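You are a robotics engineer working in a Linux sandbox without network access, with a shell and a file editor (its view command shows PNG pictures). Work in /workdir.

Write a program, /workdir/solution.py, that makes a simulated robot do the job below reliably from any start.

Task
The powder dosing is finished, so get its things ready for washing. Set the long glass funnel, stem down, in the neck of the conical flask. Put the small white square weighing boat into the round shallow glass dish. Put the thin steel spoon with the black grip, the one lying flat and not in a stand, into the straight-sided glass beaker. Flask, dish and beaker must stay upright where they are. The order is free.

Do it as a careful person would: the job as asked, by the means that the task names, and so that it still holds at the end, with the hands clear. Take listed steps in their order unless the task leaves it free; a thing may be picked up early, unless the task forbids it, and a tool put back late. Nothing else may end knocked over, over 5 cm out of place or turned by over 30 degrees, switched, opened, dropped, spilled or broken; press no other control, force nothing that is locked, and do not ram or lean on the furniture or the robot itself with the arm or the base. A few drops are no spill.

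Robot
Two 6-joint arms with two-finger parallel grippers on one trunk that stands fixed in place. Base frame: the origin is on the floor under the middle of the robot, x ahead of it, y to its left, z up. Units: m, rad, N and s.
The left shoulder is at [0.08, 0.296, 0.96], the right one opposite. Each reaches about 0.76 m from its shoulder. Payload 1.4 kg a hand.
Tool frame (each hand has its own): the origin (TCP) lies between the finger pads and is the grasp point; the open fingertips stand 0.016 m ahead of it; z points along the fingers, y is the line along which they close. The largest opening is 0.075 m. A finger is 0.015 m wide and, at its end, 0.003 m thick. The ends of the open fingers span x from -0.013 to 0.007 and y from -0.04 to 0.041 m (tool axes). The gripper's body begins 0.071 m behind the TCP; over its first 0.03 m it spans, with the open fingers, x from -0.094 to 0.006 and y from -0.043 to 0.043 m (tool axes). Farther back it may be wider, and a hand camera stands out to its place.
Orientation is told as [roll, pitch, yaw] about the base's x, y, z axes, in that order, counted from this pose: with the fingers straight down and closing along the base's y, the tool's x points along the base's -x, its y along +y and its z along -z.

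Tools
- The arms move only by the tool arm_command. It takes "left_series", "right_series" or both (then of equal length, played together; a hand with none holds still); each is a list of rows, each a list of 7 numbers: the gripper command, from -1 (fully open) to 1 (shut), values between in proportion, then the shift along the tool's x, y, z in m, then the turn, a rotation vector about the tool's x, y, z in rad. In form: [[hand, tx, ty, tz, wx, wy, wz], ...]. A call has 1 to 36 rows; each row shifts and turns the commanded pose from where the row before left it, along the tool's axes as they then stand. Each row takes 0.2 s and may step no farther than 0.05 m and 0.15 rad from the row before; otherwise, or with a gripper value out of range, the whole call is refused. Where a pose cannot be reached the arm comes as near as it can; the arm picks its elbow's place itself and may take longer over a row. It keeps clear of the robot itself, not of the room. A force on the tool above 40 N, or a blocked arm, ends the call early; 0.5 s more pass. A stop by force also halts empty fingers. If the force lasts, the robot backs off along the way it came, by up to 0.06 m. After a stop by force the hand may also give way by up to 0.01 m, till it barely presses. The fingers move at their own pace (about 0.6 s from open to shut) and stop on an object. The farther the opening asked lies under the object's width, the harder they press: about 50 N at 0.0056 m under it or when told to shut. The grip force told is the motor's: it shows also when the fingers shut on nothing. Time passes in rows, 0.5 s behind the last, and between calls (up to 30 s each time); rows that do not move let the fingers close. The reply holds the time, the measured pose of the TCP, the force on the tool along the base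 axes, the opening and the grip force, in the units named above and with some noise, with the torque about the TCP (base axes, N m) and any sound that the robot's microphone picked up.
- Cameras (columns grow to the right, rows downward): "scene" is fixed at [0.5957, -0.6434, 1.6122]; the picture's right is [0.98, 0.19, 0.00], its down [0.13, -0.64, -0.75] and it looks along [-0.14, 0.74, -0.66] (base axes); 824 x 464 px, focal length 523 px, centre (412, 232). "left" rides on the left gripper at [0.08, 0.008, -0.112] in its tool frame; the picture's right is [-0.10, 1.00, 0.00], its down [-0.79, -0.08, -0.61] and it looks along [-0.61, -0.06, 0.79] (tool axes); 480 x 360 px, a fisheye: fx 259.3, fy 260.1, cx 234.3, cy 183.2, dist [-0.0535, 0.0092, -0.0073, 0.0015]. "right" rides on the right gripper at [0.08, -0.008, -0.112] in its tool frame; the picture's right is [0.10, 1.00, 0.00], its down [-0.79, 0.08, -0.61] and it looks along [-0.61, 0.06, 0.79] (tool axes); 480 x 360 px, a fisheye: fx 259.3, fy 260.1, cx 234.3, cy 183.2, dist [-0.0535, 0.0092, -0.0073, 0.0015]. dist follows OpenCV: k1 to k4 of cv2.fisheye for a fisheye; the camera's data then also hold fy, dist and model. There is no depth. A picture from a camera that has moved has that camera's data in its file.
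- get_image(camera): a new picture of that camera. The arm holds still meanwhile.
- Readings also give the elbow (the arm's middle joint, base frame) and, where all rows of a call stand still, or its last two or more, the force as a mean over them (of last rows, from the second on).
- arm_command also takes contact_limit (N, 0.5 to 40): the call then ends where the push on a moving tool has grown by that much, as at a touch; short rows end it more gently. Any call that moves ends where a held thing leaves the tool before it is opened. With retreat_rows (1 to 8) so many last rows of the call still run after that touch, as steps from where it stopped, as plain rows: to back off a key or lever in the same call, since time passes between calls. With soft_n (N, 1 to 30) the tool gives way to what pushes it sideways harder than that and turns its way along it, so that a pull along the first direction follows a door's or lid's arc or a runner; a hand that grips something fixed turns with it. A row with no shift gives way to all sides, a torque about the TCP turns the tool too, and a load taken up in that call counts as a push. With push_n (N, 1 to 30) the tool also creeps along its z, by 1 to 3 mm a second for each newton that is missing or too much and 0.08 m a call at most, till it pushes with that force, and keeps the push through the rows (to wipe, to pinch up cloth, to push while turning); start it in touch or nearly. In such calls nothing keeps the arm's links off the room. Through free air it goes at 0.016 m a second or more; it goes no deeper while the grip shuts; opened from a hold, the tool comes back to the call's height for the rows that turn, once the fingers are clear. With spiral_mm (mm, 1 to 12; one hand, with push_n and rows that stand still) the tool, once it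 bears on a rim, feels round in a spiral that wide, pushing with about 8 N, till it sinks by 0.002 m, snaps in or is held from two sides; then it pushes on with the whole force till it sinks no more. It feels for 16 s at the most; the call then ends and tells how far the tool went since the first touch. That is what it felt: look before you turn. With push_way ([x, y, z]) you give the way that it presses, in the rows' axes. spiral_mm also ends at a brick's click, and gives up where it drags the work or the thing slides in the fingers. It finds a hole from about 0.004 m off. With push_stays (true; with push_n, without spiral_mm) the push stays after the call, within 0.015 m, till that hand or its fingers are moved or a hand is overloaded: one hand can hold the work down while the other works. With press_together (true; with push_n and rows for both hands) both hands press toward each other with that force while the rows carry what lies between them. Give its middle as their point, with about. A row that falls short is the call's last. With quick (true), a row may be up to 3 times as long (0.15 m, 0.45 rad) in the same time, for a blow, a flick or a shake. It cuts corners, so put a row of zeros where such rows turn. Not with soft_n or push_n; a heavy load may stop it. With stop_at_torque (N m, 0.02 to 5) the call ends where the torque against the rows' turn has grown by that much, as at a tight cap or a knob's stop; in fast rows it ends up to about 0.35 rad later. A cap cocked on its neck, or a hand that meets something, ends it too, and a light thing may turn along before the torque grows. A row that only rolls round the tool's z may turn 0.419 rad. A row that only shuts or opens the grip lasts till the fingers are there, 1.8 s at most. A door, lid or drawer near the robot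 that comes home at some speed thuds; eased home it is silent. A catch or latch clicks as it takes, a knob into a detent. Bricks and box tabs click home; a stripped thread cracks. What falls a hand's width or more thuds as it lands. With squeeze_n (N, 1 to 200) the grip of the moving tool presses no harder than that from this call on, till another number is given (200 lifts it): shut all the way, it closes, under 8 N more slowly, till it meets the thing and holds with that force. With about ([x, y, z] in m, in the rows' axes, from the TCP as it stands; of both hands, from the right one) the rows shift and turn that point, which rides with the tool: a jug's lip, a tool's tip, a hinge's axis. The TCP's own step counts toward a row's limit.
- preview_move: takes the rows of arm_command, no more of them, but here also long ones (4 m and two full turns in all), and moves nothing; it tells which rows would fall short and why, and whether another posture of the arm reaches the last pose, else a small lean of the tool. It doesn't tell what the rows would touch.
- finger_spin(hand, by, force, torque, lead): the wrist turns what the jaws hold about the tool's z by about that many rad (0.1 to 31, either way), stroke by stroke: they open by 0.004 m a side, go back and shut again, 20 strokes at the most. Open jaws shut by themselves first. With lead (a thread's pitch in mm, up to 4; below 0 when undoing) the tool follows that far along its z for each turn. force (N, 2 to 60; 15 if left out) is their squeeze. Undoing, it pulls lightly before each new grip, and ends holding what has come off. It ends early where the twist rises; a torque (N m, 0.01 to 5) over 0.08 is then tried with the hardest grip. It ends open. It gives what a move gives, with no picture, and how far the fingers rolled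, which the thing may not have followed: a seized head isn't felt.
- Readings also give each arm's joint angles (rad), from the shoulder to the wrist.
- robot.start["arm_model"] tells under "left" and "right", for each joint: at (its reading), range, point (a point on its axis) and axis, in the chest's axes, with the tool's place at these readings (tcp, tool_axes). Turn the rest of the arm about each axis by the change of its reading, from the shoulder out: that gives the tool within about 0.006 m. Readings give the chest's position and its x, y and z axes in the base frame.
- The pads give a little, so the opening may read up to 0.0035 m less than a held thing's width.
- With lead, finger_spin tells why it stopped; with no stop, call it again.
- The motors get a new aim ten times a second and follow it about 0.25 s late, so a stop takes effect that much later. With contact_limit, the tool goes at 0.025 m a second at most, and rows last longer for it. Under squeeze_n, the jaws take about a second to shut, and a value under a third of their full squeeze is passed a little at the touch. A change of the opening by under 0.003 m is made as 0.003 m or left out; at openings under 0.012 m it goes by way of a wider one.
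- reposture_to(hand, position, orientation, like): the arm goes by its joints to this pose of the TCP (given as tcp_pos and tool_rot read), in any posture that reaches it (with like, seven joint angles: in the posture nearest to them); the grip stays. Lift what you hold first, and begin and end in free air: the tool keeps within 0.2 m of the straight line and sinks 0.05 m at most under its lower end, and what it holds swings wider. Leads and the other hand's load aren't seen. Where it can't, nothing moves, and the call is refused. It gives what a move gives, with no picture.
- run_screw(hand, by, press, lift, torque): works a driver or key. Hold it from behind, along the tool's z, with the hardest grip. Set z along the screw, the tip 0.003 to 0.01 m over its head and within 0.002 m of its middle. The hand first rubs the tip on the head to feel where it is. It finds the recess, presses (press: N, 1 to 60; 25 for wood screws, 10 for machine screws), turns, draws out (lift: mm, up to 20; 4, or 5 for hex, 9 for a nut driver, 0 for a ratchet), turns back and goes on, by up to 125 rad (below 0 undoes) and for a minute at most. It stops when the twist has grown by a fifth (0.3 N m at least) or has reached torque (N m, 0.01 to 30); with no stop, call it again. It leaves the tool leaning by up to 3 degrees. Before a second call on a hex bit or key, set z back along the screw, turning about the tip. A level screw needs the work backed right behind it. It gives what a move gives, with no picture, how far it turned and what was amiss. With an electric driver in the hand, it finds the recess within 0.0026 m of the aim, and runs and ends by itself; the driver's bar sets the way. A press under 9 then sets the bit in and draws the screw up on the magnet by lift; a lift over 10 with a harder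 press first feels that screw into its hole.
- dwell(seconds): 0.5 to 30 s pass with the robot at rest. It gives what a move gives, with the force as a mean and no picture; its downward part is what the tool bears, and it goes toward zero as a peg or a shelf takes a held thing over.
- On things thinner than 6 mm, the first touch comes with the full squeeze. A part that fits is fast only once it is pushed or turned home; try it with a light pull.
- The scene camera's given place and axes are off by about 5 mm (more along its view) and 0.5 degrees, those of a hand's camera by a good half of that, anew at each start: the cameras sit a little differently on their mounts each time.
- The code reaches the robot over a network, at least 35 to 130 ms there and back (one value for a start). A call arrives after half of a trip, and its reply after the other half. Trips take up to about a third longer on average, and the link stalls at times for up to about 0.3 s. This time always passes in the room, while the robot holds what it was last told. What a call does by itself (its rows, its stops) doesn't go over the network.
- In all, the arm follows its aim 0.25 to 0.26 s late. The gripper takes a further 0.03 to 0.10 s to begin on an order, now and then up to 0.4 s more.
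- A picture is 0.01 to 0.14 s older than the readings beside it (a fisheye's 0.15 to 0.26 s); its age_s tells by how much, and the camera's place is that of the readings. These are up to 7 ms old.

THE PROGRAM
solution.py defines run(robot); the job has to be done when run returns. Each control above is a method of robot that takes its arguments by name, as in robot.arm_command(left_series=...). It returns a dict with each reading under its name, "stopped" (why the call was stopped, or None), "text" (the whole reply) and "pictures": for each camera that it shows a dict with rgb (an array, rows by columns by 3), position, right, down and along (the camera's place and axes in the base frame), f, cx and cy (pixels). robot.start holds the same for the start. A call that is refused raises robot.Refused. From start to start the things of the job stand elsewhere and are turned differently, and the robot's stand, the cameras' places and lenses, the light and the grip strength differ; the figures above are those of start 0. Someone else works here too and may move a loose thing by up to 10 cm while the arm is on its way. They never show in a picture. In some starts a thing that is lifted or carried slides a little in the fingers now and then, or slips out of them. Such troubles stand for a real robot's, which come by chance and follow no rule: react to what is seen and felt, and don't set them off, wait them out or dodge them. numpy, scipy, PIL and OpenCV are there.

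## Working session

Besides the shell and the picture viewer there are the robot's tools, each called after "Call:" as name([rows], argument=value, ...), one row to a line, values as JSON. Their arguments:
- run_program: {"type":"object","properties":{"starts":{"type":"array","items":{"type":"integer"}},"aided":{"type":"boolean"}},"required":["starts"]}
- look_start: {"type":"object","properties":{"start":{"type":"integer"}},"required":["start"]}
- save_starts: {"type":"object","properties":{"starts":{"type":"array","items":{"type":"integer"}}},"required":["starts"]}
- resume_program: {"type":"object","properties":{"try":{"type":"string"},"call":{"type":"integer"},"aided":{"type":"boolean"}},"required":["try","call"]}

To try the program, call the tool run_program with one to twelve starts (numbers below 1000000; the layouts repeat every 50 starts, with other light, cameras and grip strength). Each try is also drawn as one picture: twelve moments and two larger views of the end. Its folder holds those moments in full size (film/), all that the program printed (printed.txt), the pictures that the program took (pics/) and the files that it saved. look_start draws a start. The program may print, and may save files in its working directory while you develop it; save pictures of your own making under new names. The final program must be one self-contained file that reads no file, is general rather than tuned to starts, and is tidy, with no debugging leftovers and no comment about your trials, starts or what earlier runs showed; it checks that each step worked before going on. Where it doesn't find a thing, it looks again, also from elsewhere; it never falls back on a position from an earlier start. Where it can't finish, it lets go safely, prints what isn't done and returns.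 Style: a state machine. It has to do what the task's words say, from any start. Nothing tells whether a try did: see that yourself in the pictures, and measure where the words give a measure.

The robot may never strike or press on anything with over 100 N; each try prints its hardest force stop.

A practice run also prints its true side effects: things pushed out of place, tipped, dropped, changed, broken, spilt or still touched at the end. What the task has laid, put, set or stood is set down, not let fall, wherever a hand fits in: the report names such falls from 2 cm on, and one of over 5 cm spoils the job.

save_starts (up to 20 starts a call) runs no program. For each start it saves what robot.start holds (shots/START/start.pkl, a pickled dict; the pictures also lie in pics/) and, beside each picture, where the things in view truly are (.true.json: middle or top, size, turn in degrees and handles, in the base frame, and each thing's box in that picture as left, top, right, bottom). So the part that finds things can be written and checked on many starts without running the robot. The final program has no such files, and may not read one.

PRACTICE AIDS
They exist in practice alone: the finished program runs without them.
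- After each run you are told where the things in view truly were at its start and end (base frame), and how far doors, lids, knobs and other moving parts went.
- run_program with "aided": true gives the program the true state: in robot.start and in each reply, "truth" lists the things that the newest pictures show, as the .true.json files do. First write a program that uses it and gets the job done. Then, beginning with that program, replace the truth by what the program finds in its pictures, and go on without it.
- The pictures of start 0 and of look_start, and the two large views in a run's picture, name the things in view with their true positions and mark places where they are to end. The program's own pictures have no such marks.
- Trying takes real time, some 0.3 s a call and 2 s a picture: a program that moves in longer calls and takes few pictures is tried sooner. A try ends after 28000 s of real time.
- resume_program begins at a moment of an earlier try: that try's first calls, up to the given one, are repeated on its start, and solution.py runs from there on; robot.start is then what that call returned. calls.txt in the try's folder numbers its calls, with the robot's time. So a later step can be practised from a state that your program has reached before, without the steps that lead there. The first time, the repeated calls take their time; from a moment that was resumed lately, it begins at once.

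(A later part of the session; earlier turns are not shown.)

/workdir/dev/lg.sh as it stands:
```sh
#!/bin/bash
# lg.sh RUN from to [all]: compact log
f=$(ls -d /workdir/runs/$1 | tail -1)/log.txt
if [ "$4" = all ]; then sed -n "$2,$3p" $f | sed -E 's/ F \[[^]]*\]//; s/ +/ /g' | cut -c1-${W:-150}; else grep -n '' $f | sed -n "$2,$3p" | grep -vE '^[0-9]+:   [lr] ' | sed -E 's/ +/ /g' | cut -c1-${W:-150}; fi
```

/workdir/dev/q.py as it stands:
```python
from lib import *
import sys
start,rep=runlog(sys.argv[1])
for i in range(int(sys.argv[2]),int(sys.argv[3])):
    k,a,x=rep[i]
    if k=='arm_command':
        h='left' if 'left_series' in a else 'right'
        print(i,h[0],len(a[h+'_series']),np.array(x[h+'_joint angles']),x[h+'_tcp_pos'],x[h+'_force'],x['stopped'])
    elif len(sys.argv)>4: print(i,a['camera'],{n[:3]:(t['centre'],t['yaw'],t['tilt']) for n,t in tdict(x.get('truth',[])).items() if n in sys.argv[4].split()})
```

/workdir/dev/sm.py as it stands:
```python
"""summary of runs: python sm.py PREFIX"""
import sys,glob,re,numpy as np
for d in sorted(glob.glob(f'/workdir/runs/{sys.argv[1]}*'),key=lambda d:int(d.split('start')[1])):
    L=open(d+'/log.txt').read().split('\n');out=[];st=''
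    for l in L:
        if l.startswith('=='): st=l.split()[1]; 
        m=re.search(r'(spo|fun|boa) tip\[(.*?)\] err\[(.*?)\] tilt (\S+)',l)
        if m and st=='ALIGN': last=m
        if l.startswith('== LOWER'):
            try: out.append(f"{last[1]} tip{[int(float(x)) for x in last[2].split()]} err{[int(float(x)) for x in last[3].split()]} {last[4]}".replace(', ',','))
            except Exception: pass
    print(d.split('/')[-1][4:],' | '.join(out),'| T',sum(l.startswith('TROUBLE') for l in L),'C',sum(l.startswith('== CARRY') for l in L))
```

Call:
run_program(starts=[11,5,15,20,24,28,33,36], aided=true)

```text
start 11: the program ran to its end; ended at 219 s after 124 calls; force stops 0; side effects: none; picture: runs/017_start11/film.png
truly, at the start (base frame, m): glass funnel middle [0.545, -0.1, 0.934], turned 180.0 degrees; conical flask middle [0.791, -0.152, 0.982], turned 141.0 degrees; white weighing boat middle [0.474, 0.245, 0.915], turned -82.0 degrees; petri dish middle [0.494, 0.106, 0.917], turned -126.0 degrees; powder spoon middle [0.51, -0.3, 0.924], turned -179.0 degrees; lab beaker middle [0.669, -0.414, 0.957], turned -37.0 degrees; balance power key middle [0.727, 0.145, 0.959], slid to -0.0 (shut 0.0, open 0.002)
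truly, at the end (base frame, m): glass funnel middle [0.791, -0.152, 1.029], turned 173.0 degrees; conical flask middle [0.791, -0.152, 0.982], turned 141.0 degrees; white weighing boat middle [0.494, 0.104, 0.919], turned -114.0 degrees; petri dish middle [0.494, 0.106, 0.917], turned -126.0 degrees; powder spoon middle [0.666, -0.413, 0.972], turned 172.0 degrees; lab beaker middle [0.667, -0.413, 0.957], turned -38.0 degrees; balance front door middle [0.692, 0.32, 1.099], slid to 0.0 (shut 0.0, open 0.16)
truly, parts that move: balance power key slides from 0 (shut) to 2 (open) mm: -0 at the start, -0 to -0 on the way, -0 at the end; balance front door slides from 0 (shut) to 160 (open) mm: 0 at the start, 0 to 0 on the way, 0 at the end; balance tare key slides from 0 (shut) to 2 (open) mm: -0 at the start, -0 to -0 on the way, -0 at the end; weighing pan slides from 0 (shut) to 3 (open) mm: 0 at the start, 0 to 0 on the way, 0 at the end; balance calibrate key slides from 0 (shut) to 2 (open) mm: -0 at the start, -0 to -0 on the way, -0 at the end; balance print key slides from 0 (shut) to 2 (open) mm: -0 at the start, -0 to -0 on the way, -0 at the end; acrylic cabinet door turns from 0 (shut) to 100 (open) degrees: 0 at the start, 0 to 0 on the way, 0 at the end; lower acrylic tray slides from 0 (shut) to 170 (open) mm: 0 at the start, 0 to 0 on the way, 0 at the end
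The boat is in the dish.
The spoon is in the beaker.
The funnel is in the flask.

start 5: the program ran to its end; ended at 293 s after 176 calls; force stops 0; side effects: none; picture: runs/017_start5/film.png
truly, at the start (base frame, m): glass funnel middle [0.545, 0.0, 0.934], turned 180.0 degrees; conical flask middle [0.734, -0.078, 0.982], turned 175.0 degrees; white weighing boat middle [0.443, 0.298, 0.915], turned 75.0 degrees; petri dish middle [0.589, 0.157, 0.917], turned -68.0 degrees; powder spoon middle [0.51, -0.2, 0.924], turned -179.0 degrees; lab beaker middle [0.621, -0.314, 0.957], turned -29.0 degrees; balance power key middle [0.727, 0.245, 0.959], slid to -0.0 (shut 0.0, open 0.002)
truly, at the end (base frame, m): glass funnel middle [0.742, -0.075, 1.032], turned 150.0 degrees; conical flask middle [0.734, -0.078, 0.982], turned 175.0 degrees; white weighing boat middle [0.588, 0.157, 0.919], turned 74.0 degrees; petri dish middle [0.589, 0.157, 0.917], turned -68.0 degrees; powder spoon middle [0.619, -0.308, 0.971], turned 157.0 degrees; lab beaker middle [0.619, -0.312, 0.957], turned -28.0 degrees; balance front door middle [0.692, 0.42, 1.099], slid to 0.0 (shut 0.0, open 0.16)
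truly, parts that move: balance power key slides from 0 (shut) to 2 (open) mm: -0 at the start, -0 to -0 on the way, -0 at the end; balance front door slides from 0 (shut) to 160 (open) mm: 0 at the start, 0 to 0 on the way, 0 at the end; weighing pan slides from 0 (shut) to 3 (open) mm: 0 at the start, 0 to 0 on the way, 0 at the end; balance far door slides from 0 (shut) to 160 (open) mm: 0 at the start, 0 to 0 on the way, 0 at the end; balance tare key slides from 0 (shut) to 2 (open) mm: -0 at the start, -0 to -0 on the way, -0 at the end; balance calibrate key slides from 0 (shut) to 2 (open) mm: -0 at the start, -0 to -0 on the way, -0 at the end; acrylic cabinet door turns from 0 (shut) to 100 (open) degrees: 0 at the start, 0 to 0 on the way, 0 at the end; lower acrylic tray slides from 0 (shut) to 170 (open) mm: 0 at the start, 0 to 0 on the way, 0 at the end
Could not bring the thing over its vessel: the left arm stopped: stopped in row 12 (left hand): the held thing left the tool; the commanded pose is now the measured one
Could not take hold of the thing: the left arm stopped: stopped in row 1 (left hand): the held thing left the tool; the commanded pose is now the measured one
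Could not lower the thing in: the left arm stopped: stopped in row 6 (left hand): the held thing left the tool; the commanded pose is now the measured one
The boat is in the dish.
The spoon is in the beaker.
The funnel is in the flask.

start 15: the program ran to its end; ended at 212 s after 123 calls; force stops 0; side effects: none; picture: runs/017_start15/film.png
truly, at the start (base frame, m): glass funnel middle [0.545, -0.1, 0.934], turned 180.0 degrees; conical flask middle [0.753, -0.189, 0.982], turned 97.0 degrees; white weighing boat middle [0.434, 0.203, 0.915], turned -95.0 degrees; petri dish middle [0.481, 0.021, 0.917], turned -21.0 degrees; powder spoon middle [0.51, -0.3, 0.924], turned -179.0 degrees; lab beaker middle [0.612, -0.374, 0.957], turned -75.0 degrees; balance power key middle [0.727, 0.145, 0.959], slid to -0.0 (shut 0.0, open 0.002)
truly, at the end (base frame, m): glass funnel middle [0.746, -0.19, 1.032], turned 150.0 degrees; conical flask middle [0.753, -0.189, 0.982], turned 97.0 degrees; white weighing boat middle [0.482, 0.019, 0.919], turned -123.0 degrees; petri dish middle [0.481, 0.021, 0.917], turned -21.0 degrees; powder spoon middle [0.607, -0.38, 0.972], turned 139.0 degrees; lab beaker middle [0.612, -0.374, 0.957], turned -75.0 degrees; balance front door middle [0.692, 0.32, 1.099], slid to 0.0 (shut 0.0, open 0.16)
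truly, parts that move: balance power key slides from 0 (shut) to 2 (open) mm: -0 at the start, -0 to -0 on the way, -0 at the end; balance front door slides from 0 (shut) to 160 (open) mm: 0 at the start, 0 to 0 on the way, 0 at the end; balance tare key slides from 0 (shut) to 2 (open) mm: -0 at the start, -0 to -0 on the way, -0 at the end; weighing pan slides from 0 (shut) to 3 (open) mm: 0 at the start, 0 to 0 on the way, 0 at the end; balance calibrate key slides from 0 (shut) to 2 (open) mm: -0 at the start, -0 to -0 on the way, -0 at the end; balance print key slides from 0 (shut) to 2 (open) mm: -0 at the start, -0 to -0 on the way, -0 at the end; acrylic cabinet door turns from 0 (shut) to 100 (open) degrees: 0 at the start, 0 to 0 on the way, 0 at the end; lower acrylic tray slides from 0 (shut) to 170 (open) mm: 0 at the start, 0 to 0 on the way, 0 at the end
The boat is in the dish.
The spoon is in the beaker.
The funnel is in the flask.

start 20: the program ran to its end; ended at 209 s after 126 calls; force stops 0; side effects: none; picture: runs/017_start20/film.png
truly, at the start (base frame, m): glass funnel middle [0.545, 0.1, 0.934], turned 180.0 degrees; conical flask middle [0.735, 0.089, 0.982], turned 108.0 degrees; white weighing boat middle [0.407, 0.334, 0.915], turned -16.0 degrees; petri dish middle [0.609, 0.299, 0.917], turned 158.0 degrees; powder spoon middle [0.51, -0.1, 0.924], turned -179.0 degrees; lab beaker middle [0.658, -0.174, 0.957], turned -123.0 degrees; balance power key middle [0.727, 0.345, 0.959], slid to -0.0 (shut 0.0, open 0.002)
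truly, at the end (base frame, m): glass funnel middle [0.735, 0.092, 1.029], turned -179.0 degrees; conical flask middle [0.735, 0.089, 0.982], turned 108.0 degrees; white weighing boat middle [0.608, 0.3, 0.919], turned 0.0 degrees; petri dish middle [0.609, 0.299, 0.917], turned 158.0 degrees; powder spoon middle [0.655, -0.176, 0.972], turned -170.0 degrees; lab beaker middle [0.658, -0.174, 0.957], turned -123.0 degrees; balance front door middle [0.692, 0.52, 1.099], slid to 0.0 (shut 0.0, open 0.16)
truly, parts that move: balance power key slides from 0 (shut) to 2 (open) mm: -0 at the start, -0 to -0 on the way, -0 at the end; balance front door slides from 0 (shut) to 160 (open) mm: 0 at the start, 0 to 0 on the way, 0 at the end; weighing pan slides from 0 (shut) to 3 (open) mm: 0 at the start, 0 to 0 on the way, 0 at the end; balance far door slides from 0 (shut) to 160 (open) mm: 0 at the start, 0 to 0 on the way, 0 at the end; balance tare key slides from 0 (shut) to 2 (open) mm: -0 at the start, -0 to -0 on the way, -0 at the end; acrylic cabinet door turns from 0 (shut) to 100 (open) degrees: 0 at the start, 0 to 0 on the way, 0 at the end; lower acrylic tray slides from 0 (shut) to 170 (open) mm: 0 at the start, 0 to 0 on the way, 0 at the end; balance calibrate key slides from 0 (shut) to 2 (open) mm: -0 at the start, -0 to -0 on the way, -0 at the end
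The boat is in the dish.
The spoon is in the beaker.
The funnel is in the flask.

start 24: the program ran to its end; ended at 457 s after 140 calls; force stops 0; side effects: funnel on the floor; picture: runs/017_start24/film.png
truly, at the start (base frame, m): glass funnel middle [0.545, 0.05, 0.934], turned 180.0 degrees; conical flask middle [0.748, -0.021, 0.982], turned -65.0 degrees; white weighing boat middle [0.424, 0.227, 0.915], turned -151.0 degrees; petri dish middle [0.607, 0.322, 0.917], turned 99.0 degrees; powder spoon middle [0.51, -0.15, 0.924], turned -179.0 degrees; lab beaker middle [0.653, -0.294, 0.957], turned -39.0 degrees; balance power key middle [0.727, 0.295, 0.959], slid to -0.0 (shut 0.0, open 0.002)
truly, at the end (base frame, m): glass funnel middle [0.453, -0.184, 0.024], turned 99.0 degrees; conical flask middle [0.748, -0.021, 0.982], turned -65.0 degrees; white weighing boat middle [0.606, 0.322, 0.919], turned -179.0 degrees; petri dish middle [0.607, 0.322, 0.917], turned 99.0 degrees; powder spoon middle [0.661, -0.29, 0.972], turned 141.0 degrees; lab beaker middle [0.653, -0.294, 0.957], turned -39.0 degrees; balance front door middle [0.692, 0.47, 1.099], slid to 0.0 (shut 0.0, open 0.16)
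truly, parts that move: balance power key slides from 0 (shut) to 2 (open) mm: -0 at the start, -0 to -0 on the way, -0 at the end; balance front door slides from 0 (shut) to 160 (open) mm: 0 at the start, 0 to 0 on the way, 0 at the end; balance tare key slides from 0 (shut) to 2 (open) mm: -0 at the start, -0 to -0 on the way, -0 at the end; weighing pan slides from 0 (shut) to 3 (open) mm: 0 at the start, 0 to 0 on the way, 0 at the end; balance far door slides from 0 (shut) to 160 (open) mm: 0 at the start, 0 to 0 on the way, 0 at the end; acrylic cabinet door turns from 0 (shut) to 100 (open) degrees: 0 at the start, 0 to 0 on the way, 0 at the end; lower acrylic tray slides from 0 (shut) to 170 (open) mm: 0 at the start, 0 to 0 on the way, 0 at the end; middle acrylic tray slides from 0 (shut) to 170 (open) mm: 0 at the start, 0 to 0 on the way, 0 at the end
Could not bring the thing over its vessel: the right arm stopped: stopped in row 10 (right hand): the held thing left the tool; the commanded pose is now the measured one
The boat is in the dish.
The spoon is in the beaker.
NOT DONE: the funnel has not been seen in the flask.

start 28: the program ran to its end; ended at 275 s after 159 calls; force stops 0; side effects: none; picture: runs/017_start28/film.png
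truly, at the start (base frame, m): glass funnel middle [0.545, 0.0, 0.934], turned 180.0 degrees; conical flask middle [0.772, -0.08, 0.982], turned 171.0 degrees; white weighing boat middle [0.497, 0.276, 0.915], turned 132.0 degrees; petri dish middle [0.563, 0.154, 0.917], turned 167.0 degrees; powder spoon middle [0.51, -0.2, 0.924], turned -179.0 degrees; lab beaker middle [0.569, -0.323, 0.957], turned -43.0 degrees; balance power key middle [0.727, 0.245, 0.959], slid to -0.0 (shut 0.0, open 0.002)
truly, at the end (base frame, m): glass funnel middle [0.76, -0.092, 1.029], turned 142.0 degrees; conical flask middle [0.76, -0.092, 0.982], turned 168.0 degrees; white weighing boat middle [0.563, 0.154, 0.919], turned 74.0 degrees; petri dish middle [0.563, 0.154, 0.917], turned 167.0 degrees; powder spoon middle [0.568, -0.319, 0.972], turned -171.0 degrees; lab beaker middle [0.569, -0.323, 0.957], turned -43.0 degrees; balance front door middle [0.692, 0.42, 1.099], slid to 0.0 (shut 0.0, open 0.16)
truly, parts that move: balance power key slides from 0 (shut) to 2 (open) mm: -0 at the start, -0 to -0 on the way, -0 at the end; balance front door slides from 0 (shut) to 160 (open) mm: 0 at the start, 0 to 0 on the way, 0 at the end; balance tare key slides from 0 (shut) to 2 (open) mm: -0 at the start, -0 to -0 on the way, -0 at the end; weighing pan slides from 0 (shut) to 3 (open) mm: 0 at the start, 0 to 0 on the way, 0 at the end; balance far door slides from 0 (shut) to 160 (open) mm: 0 at the start, 0 to 0 on the way, 0 at the end; balance calibrate key slides from 0 (shut) to 2 (open) mm: -0 at the start, -0 to -0 on the way, -0 at the end; acrylic cabinet door turns from 0 (shut) to 100 (open) degrees: 0 at the start, 0 to 0 on the way, 0 at the end;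 lower acrylic tray slides from 0 (shut) to 170 (open) mm: 0 at the start, 0 to 0 on the way, 0 at the end
Could not lower the thing in: the right arm is held up
Could not get clear after a step that failed: the right arm is held up
The boat is in the dish.
The spoon is in the beaker.
The funnel is in the flask.

start 33: the program ran to its end; ended at 284 s after 163 calls; force stops 0; side effects: none; picture: runs/017_start33/film.png
truly, at the start (base frame, m): glass funnel middle [0.495, 0.0, 0.934], turned 180.0 degrees; conical flask middle [0.724, -0.068, 0.982], turned -140.0 degrees; white weighing boat middle [0.574, 0.308, 0.915], turned -136.0 degrees; petri dish middle [0.421, 0.102, 0.917], turned 89.0 degrees; powder spoon middle [0.46, -0.2, 0.924], turned -179.0 degrees; lab beaker middle [0.518, -0.316, 0.957], turned 69.0 degrees; balance front door middle [0.642, 0.42, 1.099], slid to 0.0 (shut 0.0, open 0.16); balance power key middle [0.677, 0.245, 0.959], slid to -0.0 (shut 0.0, open 0.002); balance tare key middle [0.717, 0.245, 0.959], slid to -0.0 (shut 0.0, open 0.002); analytical balance middle [0.737, 0.392, 1.072], turned -90.0 degrees; glass vial middle [0.737, 0.428, 1.034], turned -90.0 degrees
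truly, at the end (base frame, m): glass funnel middle [0.724, -0.069, 1.029], turned 155.0 degrees; conical flask middle [0.724, -0.068, 0.982], turned -140.0 degrees; white weighing boat middle [0.423, 0.101, 0.919], turned 151.0 degrees; petri dish middle [0.421, 0.102, 0.917], turned 89.0 degrees; powder spoon middle [0.517, -0.312, 0.972], turned 176.0 degrees; lab beaker middle [0.518, -0.316, 0.957], turned 69.0 degrees; balance front door middle [0.642, 0.42, 1.099], slid to 0.0 (shut 0.0, open 0.16); balance power key middle [0.677, 0.245, 0.959], slid to -0.0 (shut 0.0, open 0.002); acrylic cabinet door middle [0.708, -0.382, 1.163], turned to 0.0 degrees (shut 0.0, open 100.0); balance tare key middle [0.717, 0.245, 0.959], slid to -0.0 (shut 0.0, open 0.002)
truly, parts that move: balance front door slides from 0 (shut) to 160 (open) mm: 0 at the start, 0 to 0 on the way, 0 at the end; balance power key slides from 0 (shut) to 2 (open) mm: -0 at the start, -0 to -0 on the way, -0 at the end; balance tare key slides from 0 (shut) to 2 (open) mm: -0 at the start, -0 to -0 on the way, -0 at the end; acrylic cabinet door turns from 0 (shut) to 100 (open) degrees: 0 at the start, 0 to 0 on the way, 0 at the end; weighing pan slides from 0 (shut) to 3 (open) mm: 0 at the start, 0 to 0 on the way, 0 at the end; balance calibrate key slides from 0 (shut) to 2 (open) mm: -0 at the start, -0 to -0 on the way, -0 at the end; balance print key slides from 0 (shut) to 2 (open) mm: -0 at the start, -0 to -0 on the way, -0 at the end; balance far door slides from 0 (shut) to 160 (open) mm: 0 at the start, 0 to 0 on the way, 0 at the end
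Could not bring the thing over its vessel: the left arm stopped: stopped in row 17 (left hand): the held thing left the tool; the commanded pose is now the measured one
The boat is in the dish.
The spoon is in the beaker.
The funnel is in the flask.

start 36: the program ran to its end; ended at 295 s after 158 calls; force stops 0; side effects: none; picture: runs/017_start36/film.png
truly, at the start (base frame, m): glass funnel middle [0.545, 0.0, 0.934], turned 180.0 degrees; conical flask middle [0.613, -0.108, 0.982], turned -105.0 degrees; white weighing boat middle [0.497, 0.119, 0.915], turned 77.0 degrees; petri dish middle [0.621, 0.124, 0.917], turned -24.0 degrees; powder spoon middle [0.51, -0.2, 0.924], turned -179.0 degrees; lab beaker middle [0.625, -0.327, 0.957], turned -101.0 degrees; balance power key middle [0.727, 0.245, 0.959], slid to -0.0 (shut 0.0, open 0.002)
truly, at the end (base frame, m): glass funnel middle [0.613, -0.107, 1.029], turned 164.0 degrees; conical flask middle [0.613, -0.108, 0.982], turned -105.0 degrees; white weighing boat middle [0.625, 0.125, 0.919], turned 72.0 degrees; petri dish middle [0.621, 0.124, 0.917], turned -24.0 degrees; powder spoon middle [0.62, -0.328, 0.971], turned -156.0 degrees; lab beaker middle [0.625, -0.327, 0.957], turned -101.0 degrees; balance front door middle [0.692, 0.42, 1.099], slid to 0.0 (shut 0.0, open 0.16)
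truly, parts that move: balance power key slides from 0 (shut) to 2 (open) mm: -0 at the start, -0 to -0 on the way, -0 at the end; balance front door slides from 0 (shut) to 160 (open) mm: 0 at the start, 0 to 0 on the way, 0 at the end; balance tare key slides from 0 (shut) to 2 (open) mm: -0 at the start, -0 to -0 on the way, -0 at the end; balance calibrate key slides from 0 (shut) to 2 (open) mm: -0 at the start, -0 to -0 on the way, -0 at the end; balance print key slides from 0 (shut) to 2 (open) mm: -0 at the start, -0 to -0 on the way, -0 at the end; weighing pan slides from 0 (shut) to 3 (open) mm: 0 at the start, 0 to 0 on the way, 0 at the end; acrylic cabinet door turns from 0 (shut) to 100 (open) degrees: 0 at the start, 0 to 0 on the way, 0 at the end; lower acrylic tray slides from 0 (shut) to 170 (open) mm: 0 at the start, 0 to 0 on the way, 0 at the end
Could not lift the thing: the left arm stopped: stopped in row 6 (left hand): the held thing left the tool; the commanded pose is now the measured one
The boat is in the dish.
The spoon is in the beaker.
The funnel is in the flask.
```

```bash
cd /workdir/dev; python sm.py 017; n=$(grep -n 'TROUBLE' ../runs/017_start24/log.txt | head -1 | cut -d: -f1); W=170 ./lg.sh 017_start24 $((n-16)) $((n+12)) all;  python q.py 017_start24 95 112 funnel | cut -c1-150; n=$(grep -n 'TROUBLE' ../runs/017_start28/log.txt | head -1 | cut -d: -f1); W=170 ./lg.sh 017_start28 $((n-24)) $((n+50)) all
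```

```text
start5 boa tip[0,-1,59] err[1,1,-9] 1/178 | spo tip[-2,5,117] err[3,-6,-4] 21/25 | fun tip[-1,6,158] err[0,-5,-2] 1/0 | T 3 C 4
start11 boa tip[3,1,49] err[-2,0,0] 0/1 | spo tip[0,-2,109] err[3,1,4] 20/22 | fun tip[3,-1,149] err[-6,2,6] 4/3 | T 0 C 3
start15 boa tip[2,0,49] err[-2,1,-1] 1/1 | spo tip[2,-2,123] err[0,2,4] 20/20 | fun tip[0,3,157] err[-3,-3,1] 1/1 | T 0 C 3
start20 boa tip[0,0,31] err[0,0,0] 1/2 | spo tip[-4,1,116] err[1,2,-1] 23/23 | fun tip[3,7,157] err[-4,-5,3] 0/3 | T 0 C 3
start24 boa tip[-2,-2,52] err[1,1,-2] 0/0 | spo tip[8,1,122] err[-10,2,-3] 24/21 | T 1 C 3
start28 boa tip[4,2,53] err[-1,-1,-1] 1/9 | spo tip[1,-1,118] err[-1,0,-2] 22/21 | fun tip[-3,-1,151] err[-2,0,1] 9/9 | fun tip[-2,5,160] err[-1,-6,-4] 9/10 | T 2 C 4
start33 boa tip[4,1,44] err[-2,1,1] 1/0 | spo tip[-2,1,115] err[2,-3,-3] 16/18 | fun tip[3,0,164] err[-3,-1,0] 0/1 | T 1 C 4
start36 boa tip[0,0,31] err[0,-1,2] 1/1 | spo tip[0,0,115] err[2,0,-4] 21/21 | fun tip[0,-5,156] err[1,5,-3] 0/0 | T 1 C 4
v37 right fun .44(.6) dis .32 boa .41 |
== GRASP call 81
 r 6 d26.8 t 145.7 o 0.0359 0.1 z 0.9752 short 2 20 miss [ 0.3 -0.4 2.3 0. -0. 0.1]
v38 right fun .44(.5) dis .33,.06? boa .46 |
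 r 6 d23.4 t 148.2 o 0.0359 0.2 z 0.9481 short 6 28 miss [-0.8 -0.1 -5.4 0.1 0.4 -0.1]
v39 right fun .43(.5) dis .26,.02? boa .48 |
 r 4 d7.5 t 150.1 o 0.0359 0.1 z 0.9558 short 8 9 miss [ 3.5 0.5 6.9 0.4 -0.8 -0.1]
 r 4 d13.8 t 151.4 o 0.0357 0.1 z 0.9473 short 2 10 miss [-0.6 0.3 -1.5 -0.1 0.3 0.1]
 r 4 d5.2 t 152.8 o 0.0357 0.1 z 0.9476 short 2 1 miss [-0.1 -0.6 -1.4 0.1 0.3 0. ]
 settled [-0.2 -0.5 -1.4]
 r 8 d0.0 t 156.0 o 0.0089 33.9 z 0.9466
== LIFT call 89
 r 8 d47.8 t 158.2 o 0.0089 34.5 z 0.969 short 13 33 miss [ -3.1 -2.8 -11.5 -1.3 2. -0.5]
== CARRY call 90
0.0125 [ 0.3828 -0.0873 0. ]
 r 19 d194.0 t 160.9 o 0.0 40.3 z 1.0656 heard: thud stopped in row 10 (right hand): the held thing left the tool; the commanded pose is now the measured one
TROUBLE the right arm stopped: stopped in row 10 (right hand): the held thing left the tool; the commanded pose is now the measured one
== RECOVER call 91
 r 8 d0.0 t 163.1 o 0.0 40.1 z 1.065 heard: thud, thud, thud
 r 2 d0.0 t 164.3 o 0.0359 0.1 z 1.0639
 l 19 d268.2 t 168.7 o 0.0747 0.2 z 1.1206 short 6 288 
 r 25 d455.0 t 174.2 o 0.0359 0.0 z 1.1276 short 2 462 
 r 2 d0.0 t 175.6 o 0.075 0.1 z 1.1274
== SURVEY call 96
v40 scene bea .41 fla .53 dis .53 spo .54 boa .58 fun .27? |
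v41 left bea .24 fla .54(.6) dis .32,.31 spo .33 boa .43 fun .32? |
v42 right bea .35 fla .49(.4) dis .29 spo .56 boa .35 fun .22? |
 l 8 d113.6 t 208.0 o 0.0747 0.2 z 1.0852 short 3 108 
v43 left bea .26(.8),.25(.8) fla .49(.5) dis .36 spo .37 boa .51 fun .25? |
95 r 2 [ 0.017 -0.387  0.     1.614  1.25   1.588 -0.066] [0.3042, -0.3014, 1.1274] [0.6, 0.0, -0.1] None
96 scene {'fun': ([0.453, -0.184, 0.024], 99.0, 81)}
97 left {'fun': ([0.453, -0.184, 0.024], 99.0, 81)}
98 right {'fun': ([0.453, -0.184, 0.024], 99.0, 81)}
99 l 8 [0.005 0.148 0.    1.244 1.344 1.597 0.042] [0.4039, 0.3004, 1.0852] [-4.0, -0.6, -3.8] None
100 left {'fun': ([0.453, -0.184, 0.024], 99.0, 81)}
101 scene {'fun': ([0.453, -0.184, 0.024], 99.0, 81)}
102 l 7 [ 0.003 -0.332  0.     1.59   1.29   1.611  0.042] [0.3067, 0.3037, 1.1182] [0.6, -0.1, 2.4] None
103 r 7 [ 0.031  0.08   0.     1.304  1.257  1.606 -0.061] [0.4076, -0.2972, 1.096] [-3.8, -1.0, -5.0] None
104 right {'fun': ([0.453, -0.184, 0.024], 99.0, 81)}
105 scene {'fun': ([0.453, -0.184, 0.024], 99.0, 81)}
106 r 8 [ 0.021 -0.394  0.     1.623  1.244  1.59  -0.065] [0.3038, -0.3009, 1.1268] [0.6, 1.5, 2.4] None
107 l 12 [0.316 0.398 0.    0.792 1.436 1.604 0.054] [0.4485, 0.1765, 1.1195] [-3.8, 2.4, -4.1] None
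108 l 4 [0.36  0.506 0.    0.675 1.456 1.607 0.044] [0.464, 0.153, 1.1075] [-4.2, 1.8, -4.0] None
109 left {'fun': ([0.453, -0.184, 0.024], 99.0, 81)}
110 scene {'fun': ([0.453, -0.184, 0.024], 99.0, 81)}
111 l 13 [ 0.003 -0.335  0.     1.595  1.293  1.595  0.037] [0.3051, 0.3015, 1.1175] [1.1, -0.4, 2.8] None
v44 scene bea .40(.3) fla .53(.8) dis .62 fun .37(.9) boa .52 | fun tip[-15. -2. 193.] err[ 8. 1. -3.] tilt 12/10
v45 right | fun tip[-15. -2. 193.] err[ 8. 1. -3.] tilt 12/10
 r 7 d30.7 t 181.2 o 0.0092 34.9 z 1.164 short 5 39 miss [ 1.3 0.5 -5.1 0. 0.3 0.1]
 settled [ 0.6 0.6 -5.2]
v46 left bea .42 fla .40 fun .22(.8),.20(.8),.28(.7) spo .61 | fun tip[ -6. -1. 156.] err[-4. -2. 5.] tilt 8/9
v47 scene fla .54(.8) dis .63 fun .38(.9) boa .50 | fun tip[ -6. -1. 156.] err[-4. -2. 5.] tilt 8/9
v48 right | fun tip[ -6. -1. 156.] err[-4. -2. 5.] tilt 8/9
 r 5 d8.9 t 186.1 o 0.0092 35.4 z 1.1663 short 8 4 miss [-0.5 -0.6 7.4 0.1 -0.4 -0. ]
 r 4 d5.4 t 187.5 o 0.0092 35.3 z 1.152 short 6 14 miss [-0.3 -0.5 -6.4 -0.1 0.4 -0.1]
 r 4 d2.9 t 188.9 o 0.0092 35.2 z 1.1461 short 15 10 miss [ 5.6 1.6 -13.9 -0.4 1.4 -0.1]
 settled [ 2.8 0.7 -14.3]
v49 left bea .45(.8) fla .41 fun .27,.19 spo .58(.5) | fun tip[ 1. 1. 137.] err[-3. -0. 2.] tilt 9/9
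v50 scene fla .53(.8) dis .62 fun .39(.9) boa .50 | fun tip[ 1. 1. 137.] err[-3. -0. 2.] tilt 9/9
v51 right | fun tip[ 1. 1. 137.] err[-3. -0. 2.] tilt 9/9
 r 6 d23.3 t 194.0 o 0.0092 35.3 z 1.1603 short 2 16 miss [ 0.4 0.7 -1.5 -0.2 0.1 0. ]
 settled [ 0.2 0.3 -1.6]
v52 left bea .44 fla .42 fun .24(.7),.26(.8) spo .59(.8) | fun tip[ -3. -1. 151.] err[-2. 0. 1.] tilt 9/9
v53 scene fla .52(.8) dis .62 fun .39(.9) boa .51 | fun tip[ -3. -1. 151.] err[-2. 0. 1.] tilt 9/9
v54 right | fun tip[ -3. -1. 151.] err[-2. 0. 1.] tilt 9/9
== LOWER call 115
 r 6 d28.8 t 199.1 o 0.0092 35.2 z 1.1443 short 5 19 miss [-0.6 0.7 2.9 -0. -0. 0.2]
v55 left bea .46(.8) fla .41 fun .28(.9),.29(.9) spo .60(.4) | fun tip[ -4. 2. 134.] err[-2. -3. 6.] tilt 8/9
 r 16 d107.4 t 203.4 o 0.0092 34.8 z 1.1245 short 106 5 HELD
 r 15 d120.5 t 204.4 o 0.0092 35.3 z 1.1289 right hand out of reach, approached as far as the arm can: row 1 (row 1: the arm is stretched; short by 0.005 m and 0.017 rad)
TROUBLE the right arm is held up
== RECOVER call 119
 r 8 d0.0 t 206.6 o 0.0092 35.6 z 1.0466
 r 16 d91.4 t 210.4 o 0.0092 35.4 z 1.1203 short 38 133 HELD
 r 7 d31.3 t 212.4 o 0.0092 34.8 z 1.1437
TROUBLE the right arm is held up
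== RECOVER call 122
v56 scene fla .05(.8),.46F,.50(.7) dis .62 fun .36(.9) boa .51 | fun tip[ -5. -2. 131.] err[-2. 4. 1.] tilt 1/1
v57 left bea .43 fla .07,.37F,.43TAKEN,.37 fun .20,.24 spo .60 | fun tip[ -5. -2. 131.] err[-2. 4. 1.] tilt 1/1
v58 right | fun tip[ -5. -2. 131.] err[-2. 4. 1.] tilt 1/1
 r 8 d0.0 t 218.0 o 0.0092 34.9 z 1.1437
 l 17 d319.7 t 222.1 o 0.0749 0.2 z 1.1214 short 1 317 
== CARRY call 127
0.0082 [ 0.304 -0.1745 0. ]
 r 21 d31.7 t 227.2 o 0.0092 34.8 z 1.1926 short 16 53 
== ALIGN call 128
 l 21 d398.3 t 232.1 o 0.0749 0.0 z 1.1374 short 2 386 
v59 left bea .46 fla .44(.8) fun .19(.3) spo .60 | fun tip[ -1. 9. 184.] err[-1. -4. -2.] tilt 10/10
v60 scene fla .52 dis .62 fun .37(.9) boa .58 | fun tip[ -1. 9. 184.] err[-1. -4. -2.] tilt 10/10
v61 right | fun tip[ -1. 9. 184.] err[-1. -4. -2.] tilt 10/10
 r 7 d16.0 t 236.9 o 0.0092 34.4 z 1.168 short 1 25 miss [ 0.3 0. 0.9 -0.1 -0.2 -0. ]
 settled [ 0.7 -0.3 1. ]
v62 left bea .46 fla .44(.9) fun .27(.4),.21(.4) spo .60(.9) | fun tip[ -2. 5. 160.] err[-1. -6. -4.] tilt 9/10
v63 scene fla .52 dis .62 fun .34(.9) boa .58 | fun tip[ -2. 5. 160.] err[-1. -6. -4.] tilt 9/10
v64 right | fun tip[ -2. 5. 160.] err[-1. -6. -4.] tilt 9/10
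== LOWER call 136
 r 6 d39.6 t 241.4 o 0.0092 34.7 z 1.142 short 2 27 miss [-0.2 0.9 -1.4 0. -0.2 0. ]
v65 left bea .53(.6) fla .43(.8) fun .18(.6),.27(.7) spo .60(.3) | fun tip[ 4. 7. 134.] err[ 8. -0. -5.] tilt 11/10
 r 8 d32.8 t 244.1 o 0.0092 35.2 z 1.1041 short 3 37 miss [ 0. -0.6 3.1 0.1 -0.1 0.1]
v66 left bea .52(.4) fla .42(.8) fun .24 | fun tip[-4. 3. 95.] err[ 4. -0. -5.] tilt 5/4
 r 9 d55.2 t 247.1 o 0.0092 34.3 z 1.0531 short 4 52 miss [ 1.9 -1.8 -3.7 -0. 0.4 -0.6]
v67 left fla .44(.7) fun .25 | fun tip[-0. 1. 44.] err[ 4. -0. -4.] tilt 2/2
 r 5 d9.6 t 249.1 o 0.0092 34.9 z 1.0458 short 2 7 miss [ 0.2 0. 2.2 0.3 -0.2 -0.1]
 settled [0.7 0.7 2.2]
== RELEASE call 143
 r 2 d0.0 t 250.6 o 0.0132 0.5 z 1.0457
 r 2 d0.0 t 251.6 o 0.0175 0.5 z 1.0454
 r 2 d0.0 t 252.7 o 0.0215 1.1 z 1.0446
 r 2 d0.0 t 253.7 o 0.0248 1.2 z 1.0441
 r 2 d0.0 t 254.7 o 0.029 1.2 z 1.0434
 r 2 d0.0 t 255.9 o 0.0498 0.1 z 1.045
 r 12 d78.2 t 258.9 o 0.0498 0.1 z 1.0611 short 1 72 miss [ 0.6 -1.6 0.4 0.1 -0.3 -0.2]
== CHECK call 150
v68 scene fla .52 dis .62 fun .33,.34 boa .59 |
v69 left fla .45(.8) fun .24,.26 |
v70 right fla .24(.4),.23(.4) fun .23(.7),.10(.6),.09gain |
{'scene': np.float64(0.12114410397495493), 'left': np.float64(0.03823192555476021), 'right': np.float64(-0.11892334886710589)} [-0.0107 0.0035 0.1467]
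== CHOOSE call 153
 r 28 d409.8 t 268.3 o 0.0498 0.1 z 1.1145 short 2 457 
 r 2 d0.0 t 269.6 o 0.0749 0.0 z 1.1145
 l 21 d394.1 t 274.4 o 0.0749 0.0 z 1.1219 short 2 386 
```

```bash
cd /workdir/dev; python q.py 017_start28 92 128 | cut -c1-120; grep -A3 '== CARRY' ../runs/017_start28/log.txt | tail -9 | cut -c1-120; python q.py 017_start24 86 92 | cut -c1-120
```

```text
92 r 4 [0.424 0.86  0.    0.951 0.707 1.285 0.546] [0.5553, -0.0007, 0.9253] [0.1, -0.2, -1.4] None
93 r 4 [0.424 0.848 0.    0.963 0.716 1.288 0.546] [0.5517, -0.0029, 0.9265] [5.9, 2.2, 0.3] None
94 r 8 [0.426 0.843 0.    0.969 0.716 1.286 0.545] [0.5508, -0.0026, 0.928] [5.4, 1.7, 0.1] None
95 r 8 [0.412 0.778 0.    0.941 0.826 1.278 0.534] [0.5387, -0.0151, 0.9623] [1.5, 1.1, -2.3] None
96 r 8 [0.396 0.792 0.    0.829 0.682 1.3   0.464] [0.5888, -0.0101, 1.0111] [-7.6, -2.8, -3.9] None
97 r 29 [ 0.286  1.115  0.     0.461 -0.466  1.545  0.031] [0.7656, -0.0869, 1.2022] [-1.0, -0.2, 1.1] None
101 r 7 [ 0.288  1.112  0.     0.592 -0.562  1.546  0.017] [0.7722, -0.0846, 1.164] [-4.9, -1.5, -0.7] None
105 r 5 [ 0.288  1.166  0.     0.506 -0.564  1.546  0.012] [0.7751, -0.0833, 1.1663] [3.7, 1.4, 2.6] None
106 r 4 [ 0.288  1.141  0.     0.597 -0.616  1.548  0.012] [0.7754, -0.0834, 1.152] [-12.4, -3.6, -2.9] None
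107 r 4 [ 0.288  1.194  0.     0.506 -0.56   1.548  0.012] [0.7803, -0.0817, 1.1461] [7.0, 1.3, 0.7] None
111 r 6 [ 0.286  1.194  0.     0.457 -0.525  1.548  0.012] [0.7787, -0.0839, 1.1603] [4.3, 1.6, -0.8] None
115 r 6 [ 0.284  1.274  0.     0.353 -0.485  1.548  0.024] [0.7855, -0.0836, 1.1443] [4.5, 1.3, -0.7] None
117 r 16 [ 0.284  1.395  0.     0.251 -0.579  1.555  0.016] [0.789, -0.0827, 1.1245] [-2.8, 0.1, 6.6] None
118 r 15 [ 0.284  1.403  0.     0.244 -0.606  1.555  0.016] [0.7872, -0.0834, 1.1289] [-0.6, -0.4, 4.2] None
119 r 8 [ 0.284  1.466  0.     0.265 -0.503  1.555  0.016] [0.8031, -0.0789, 1.0466] [1.8, 0.7, -1.5] None
120 r 16 [ 0.286  1.208  0.     0.396 -0.278  1.555  0.012] [0.7859, -0.0829, 1.1203] [-1.6, -1.4, -2.0] None
121 r 7 [ 0.29   1.173  0.     0.389 -0.251  1.555  0.005] [0.7793, -0.0829, 1.1437] [8.7, 2.7, 0.1] None
125 r 8 [ 0.29   1.171  0.     0.391 -0.251  1.555  0.005] [0.7792, -0.0825, 1.1437] [7.6, 2.4, -0.5] None
126 l 17 [ 0.002 -0.386  0.     1.63   1.257  1.597 -0.049] [0.3019, 0.3058, 1.1214] [2.0, -0.4, 2.6] None
127 r 21 [ 0.286  1.03   0.     0.654 -0.564  1.546  0.016] [0.7608, -0.0888, 1.1926] [-3.5, -0.2, -0.3] None
== CARRY call 96
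0.0092 [ 0.3074 -0.1745  0.    ]
   r 8 d67.4 t 169.7 o 0.0092 34.3 z 1.0111 short 2 70 
   r 29 d243.3 t 176.1 o 0.0092 35.2 z 1.2022 short 11 272 
--
== CARRY call 127
0.0082 [ 0.304  -0.1745  0.    ]
   r 21 d31.7 t 227.2 o 0.0092 34.8 z 1.1926 short 16 53 
== ALIGN call 128
86 r 4 [0.478 0.84  0.    1.056 0.41  1.084 0.592] [0.5458, 0.0638, 0.9473] [1.4, 1.0, 2.6] None
87 r 4 [0.476 0.838 0.    1.061 0.405 1.082 0.593] [0.546, 0.0634, 0.9476] [2.5, 1.0, 1.1] None
88 r 8 [0.478 0.838 0.    1.066 0.4   1.079 0.592] [0.5451, 0.0645, 0.9466] [-1.4, -0.7, 0.6] None
89 r 8 [0.454 0.764 0.    1.079 0.511 1.073 0.574] [0.5343, 0.0429, 0.969] [1.9, 2.0, -1.9] None
90 r 19 [0.485 0.726 0.    0.941 0.328 1.208 0.421] [0.583, 0.062, 1.0656] [7.3, 3.9, 1.2] stopped in row 10 (right hand
91 r 8 [0.487 0.726 0.    0.941 0.328 1.208 0.421] [0.5827, 0.0625, 1.065] [3.6, 1.9, 2.5] None
```

```bash
cd /workdir; wc -l parts/*.py; cat parts/p1_robot.py
```

```text
   87 parts/p0_head.py
   83 parts/p1_robot.py
  364 parts/p2_vision.py
  335 parts/p3_world.py
  287 parts/p4_plan.py
  480 parts/p5_task.py
 1636 total
# --------------------------------------------------------------------------- the robot's body

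FINGERS_DOWN = np.diag([-1.0, 1.0, -1.0])
UPPER_ARM, FOREARM = np.array([0, 0, 0.264]), np.array([-0.06, 0, 0.245])
WRIST, HAND = np.array([0, 0, 0.074]), np.array([0.044, 0, 0.1664])
JOINT_LOW = np.array([-1.3, -1.536, 0.38, -1.536, -1.536, -2.059])
JOINT_HIGH = np.array([1.3, 2.059, 3.054, 1.536, 1.536, 2.059])
OPEN = 0.075


def tool_axes(yaw, tilt, roll=0.0):
    """Fingers down, then rolled about x, swung forward by tilt and turned by yaw."""
    return spin(2, yaw) @ spin(0, roll) @ spin(1, -np.asarray(tilt)) @ FINGERS_DOWN


def arm_root(hand):
    return np.array([0.06, 0.3 * SIDE[hand], 0.96])


def links(hand, joints):
    """Frames of upper arm, forearm, wrist and tool, for joint angles of any leading shape."""
    q = np.moveaxis(joints, -1, 0)
    swing = spin(2, q[0])
    upper = arm_root(hand) + 0.02 * swing[..., 0], swing @ spin(1, q[1])
    fore = compose(upper, (UPPER_ARM, spin(1, q[2])))
    wrist = compose(fore, (FOREARM, spin(1, q[3])))
    roll = compose(wrist, (WRIST, spin(0, q[4]) @ spin(2, q[5])))
    return upper, fore, wrist, compose(roll, (HAND, np.eye(3)))


def joints_for(hand, pose):
    """Joint angles of tool poses, and how far these lie inside the arm's reach (m; < 0: beyond)."""
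    pivot = pose[0] - apply(pose[1], HAND) - arm_root(hand)
    swing = np.arctan2(pivot[..., 1], pivot[..., 0])
    m = spin(2, -swing) @ pose[1]
    pitch = (np.arctan2(m[..., 0, 2], m[..., 2, 2]) + 1) % (2 * np.pi) - 1
    out = np.hypot(pivot[..., 0], pivot[..., 1]) - 0.02 - WRIST[2] * np.sin(pitch)
    up = pivot[..., 2] - WRIST[2] * np.cos(pitch)
    a, b, span = UPPER_ARM[2], np.linalg.norm(FOREARM), np.hypot(out, up)
    bend = np.arccos(np.clip((span ** 2 - a * a - b * b) / (2 * a * b), -1, 1))
    shoulder = np.arctan2(out, up) - np.arctan2(b * np.sin(bend), a + b * np.cos(bend))
    elbow = bend + np.arctan2(-FOREARM[0], FOREARM[2])
    joints = np.stack([swing, shoulder, elbow, pitch - shoulder - elbow,
                       -np.arcsin(np.clip(m[..., 1, 2], -1, 1)), np.arctan2(m[..., 1, 0], m[..., 1, 1])], -1)
    return joints, a + b - span


def joint_room(joints):
    """How far the joints are from their limits, as a length at the hand."""
    return 0.15 * np.minimum(joints - JOINT_LOW, JOINT_HIGH - joints).min(-1)


def beads(start, end, count):
    """Balls (x, y, z, radius) in a row."""
    return np.linspace(start, end, count)


def hand_balls(hand, opening):
    """The gripper with its camera, as balls in the tool frame."""
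    o, y = opening / 2, 0.008 * SIDE[hand]
    half = np.vstack([
        [[0.001, o + 0.002, 0.013, 0.003], [0.004, o + 0.002, 0.006, 0.003], [-0.005, o + 0.002, 0.006, 0.003]],
        beads([0.003, o + 0.003, -0.002, 0.004], [-0.002, o + 0.016, -0.056, 0.009], 6),
        beads([-0.010, o + 0.003, -0.002, 0.004], [-0.050, o + 0.012, -0.058, 0.012], 5),
        beads([-0.002, o + 0.016, -0.062, 0.011], [-0.083, o + 0.016, -0.062, 0.011], 6),
        beads([-0.006, 0.031, -0.084, 0.016], [-0.082, 0.031, -0.084, 0.016], 4)])
    return np.vstack([half, half * [1, -1, 1, 1],
                      beads([-0.009, 0, -0.085, 0.016], [-0.079, 0, -0.085, 0.016], 3),
                      beads([-0.044, 0, -0.11, 0.034], [-0.044, 0, -0.166, 0.034], 3),
                      beads([-0.005, 0, -0.125, 0.01], [0.068, y, -0.122, 0.01], 5),
                      [[0.087, y, -0.121, 0.017]]])


LINK_BALLS = (beads([0, 0, 0.08, 0.05], [0, 0, 0.264, 0.05], 5),
              beads([-0.05, 0, 0.02, 0.046], [-0.06, 0, 0.245, 0.04], 7),
              np.array([[-0.025, 0, 0.02, 0.034], [0.022, 0, 0.04, 0.032], [-0.06, 0, 0.074, 0.044]]))


def placed(pose, balls):
    centres = balls[:, :3] @ np.swapaxes(pose[1], -1, -2) + pose[0][..., None, :]
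    return np.concatenate([centres, np.broadcast_to(balls[:, 3:], centres.shape[:-1] + (1,))], -1)
```

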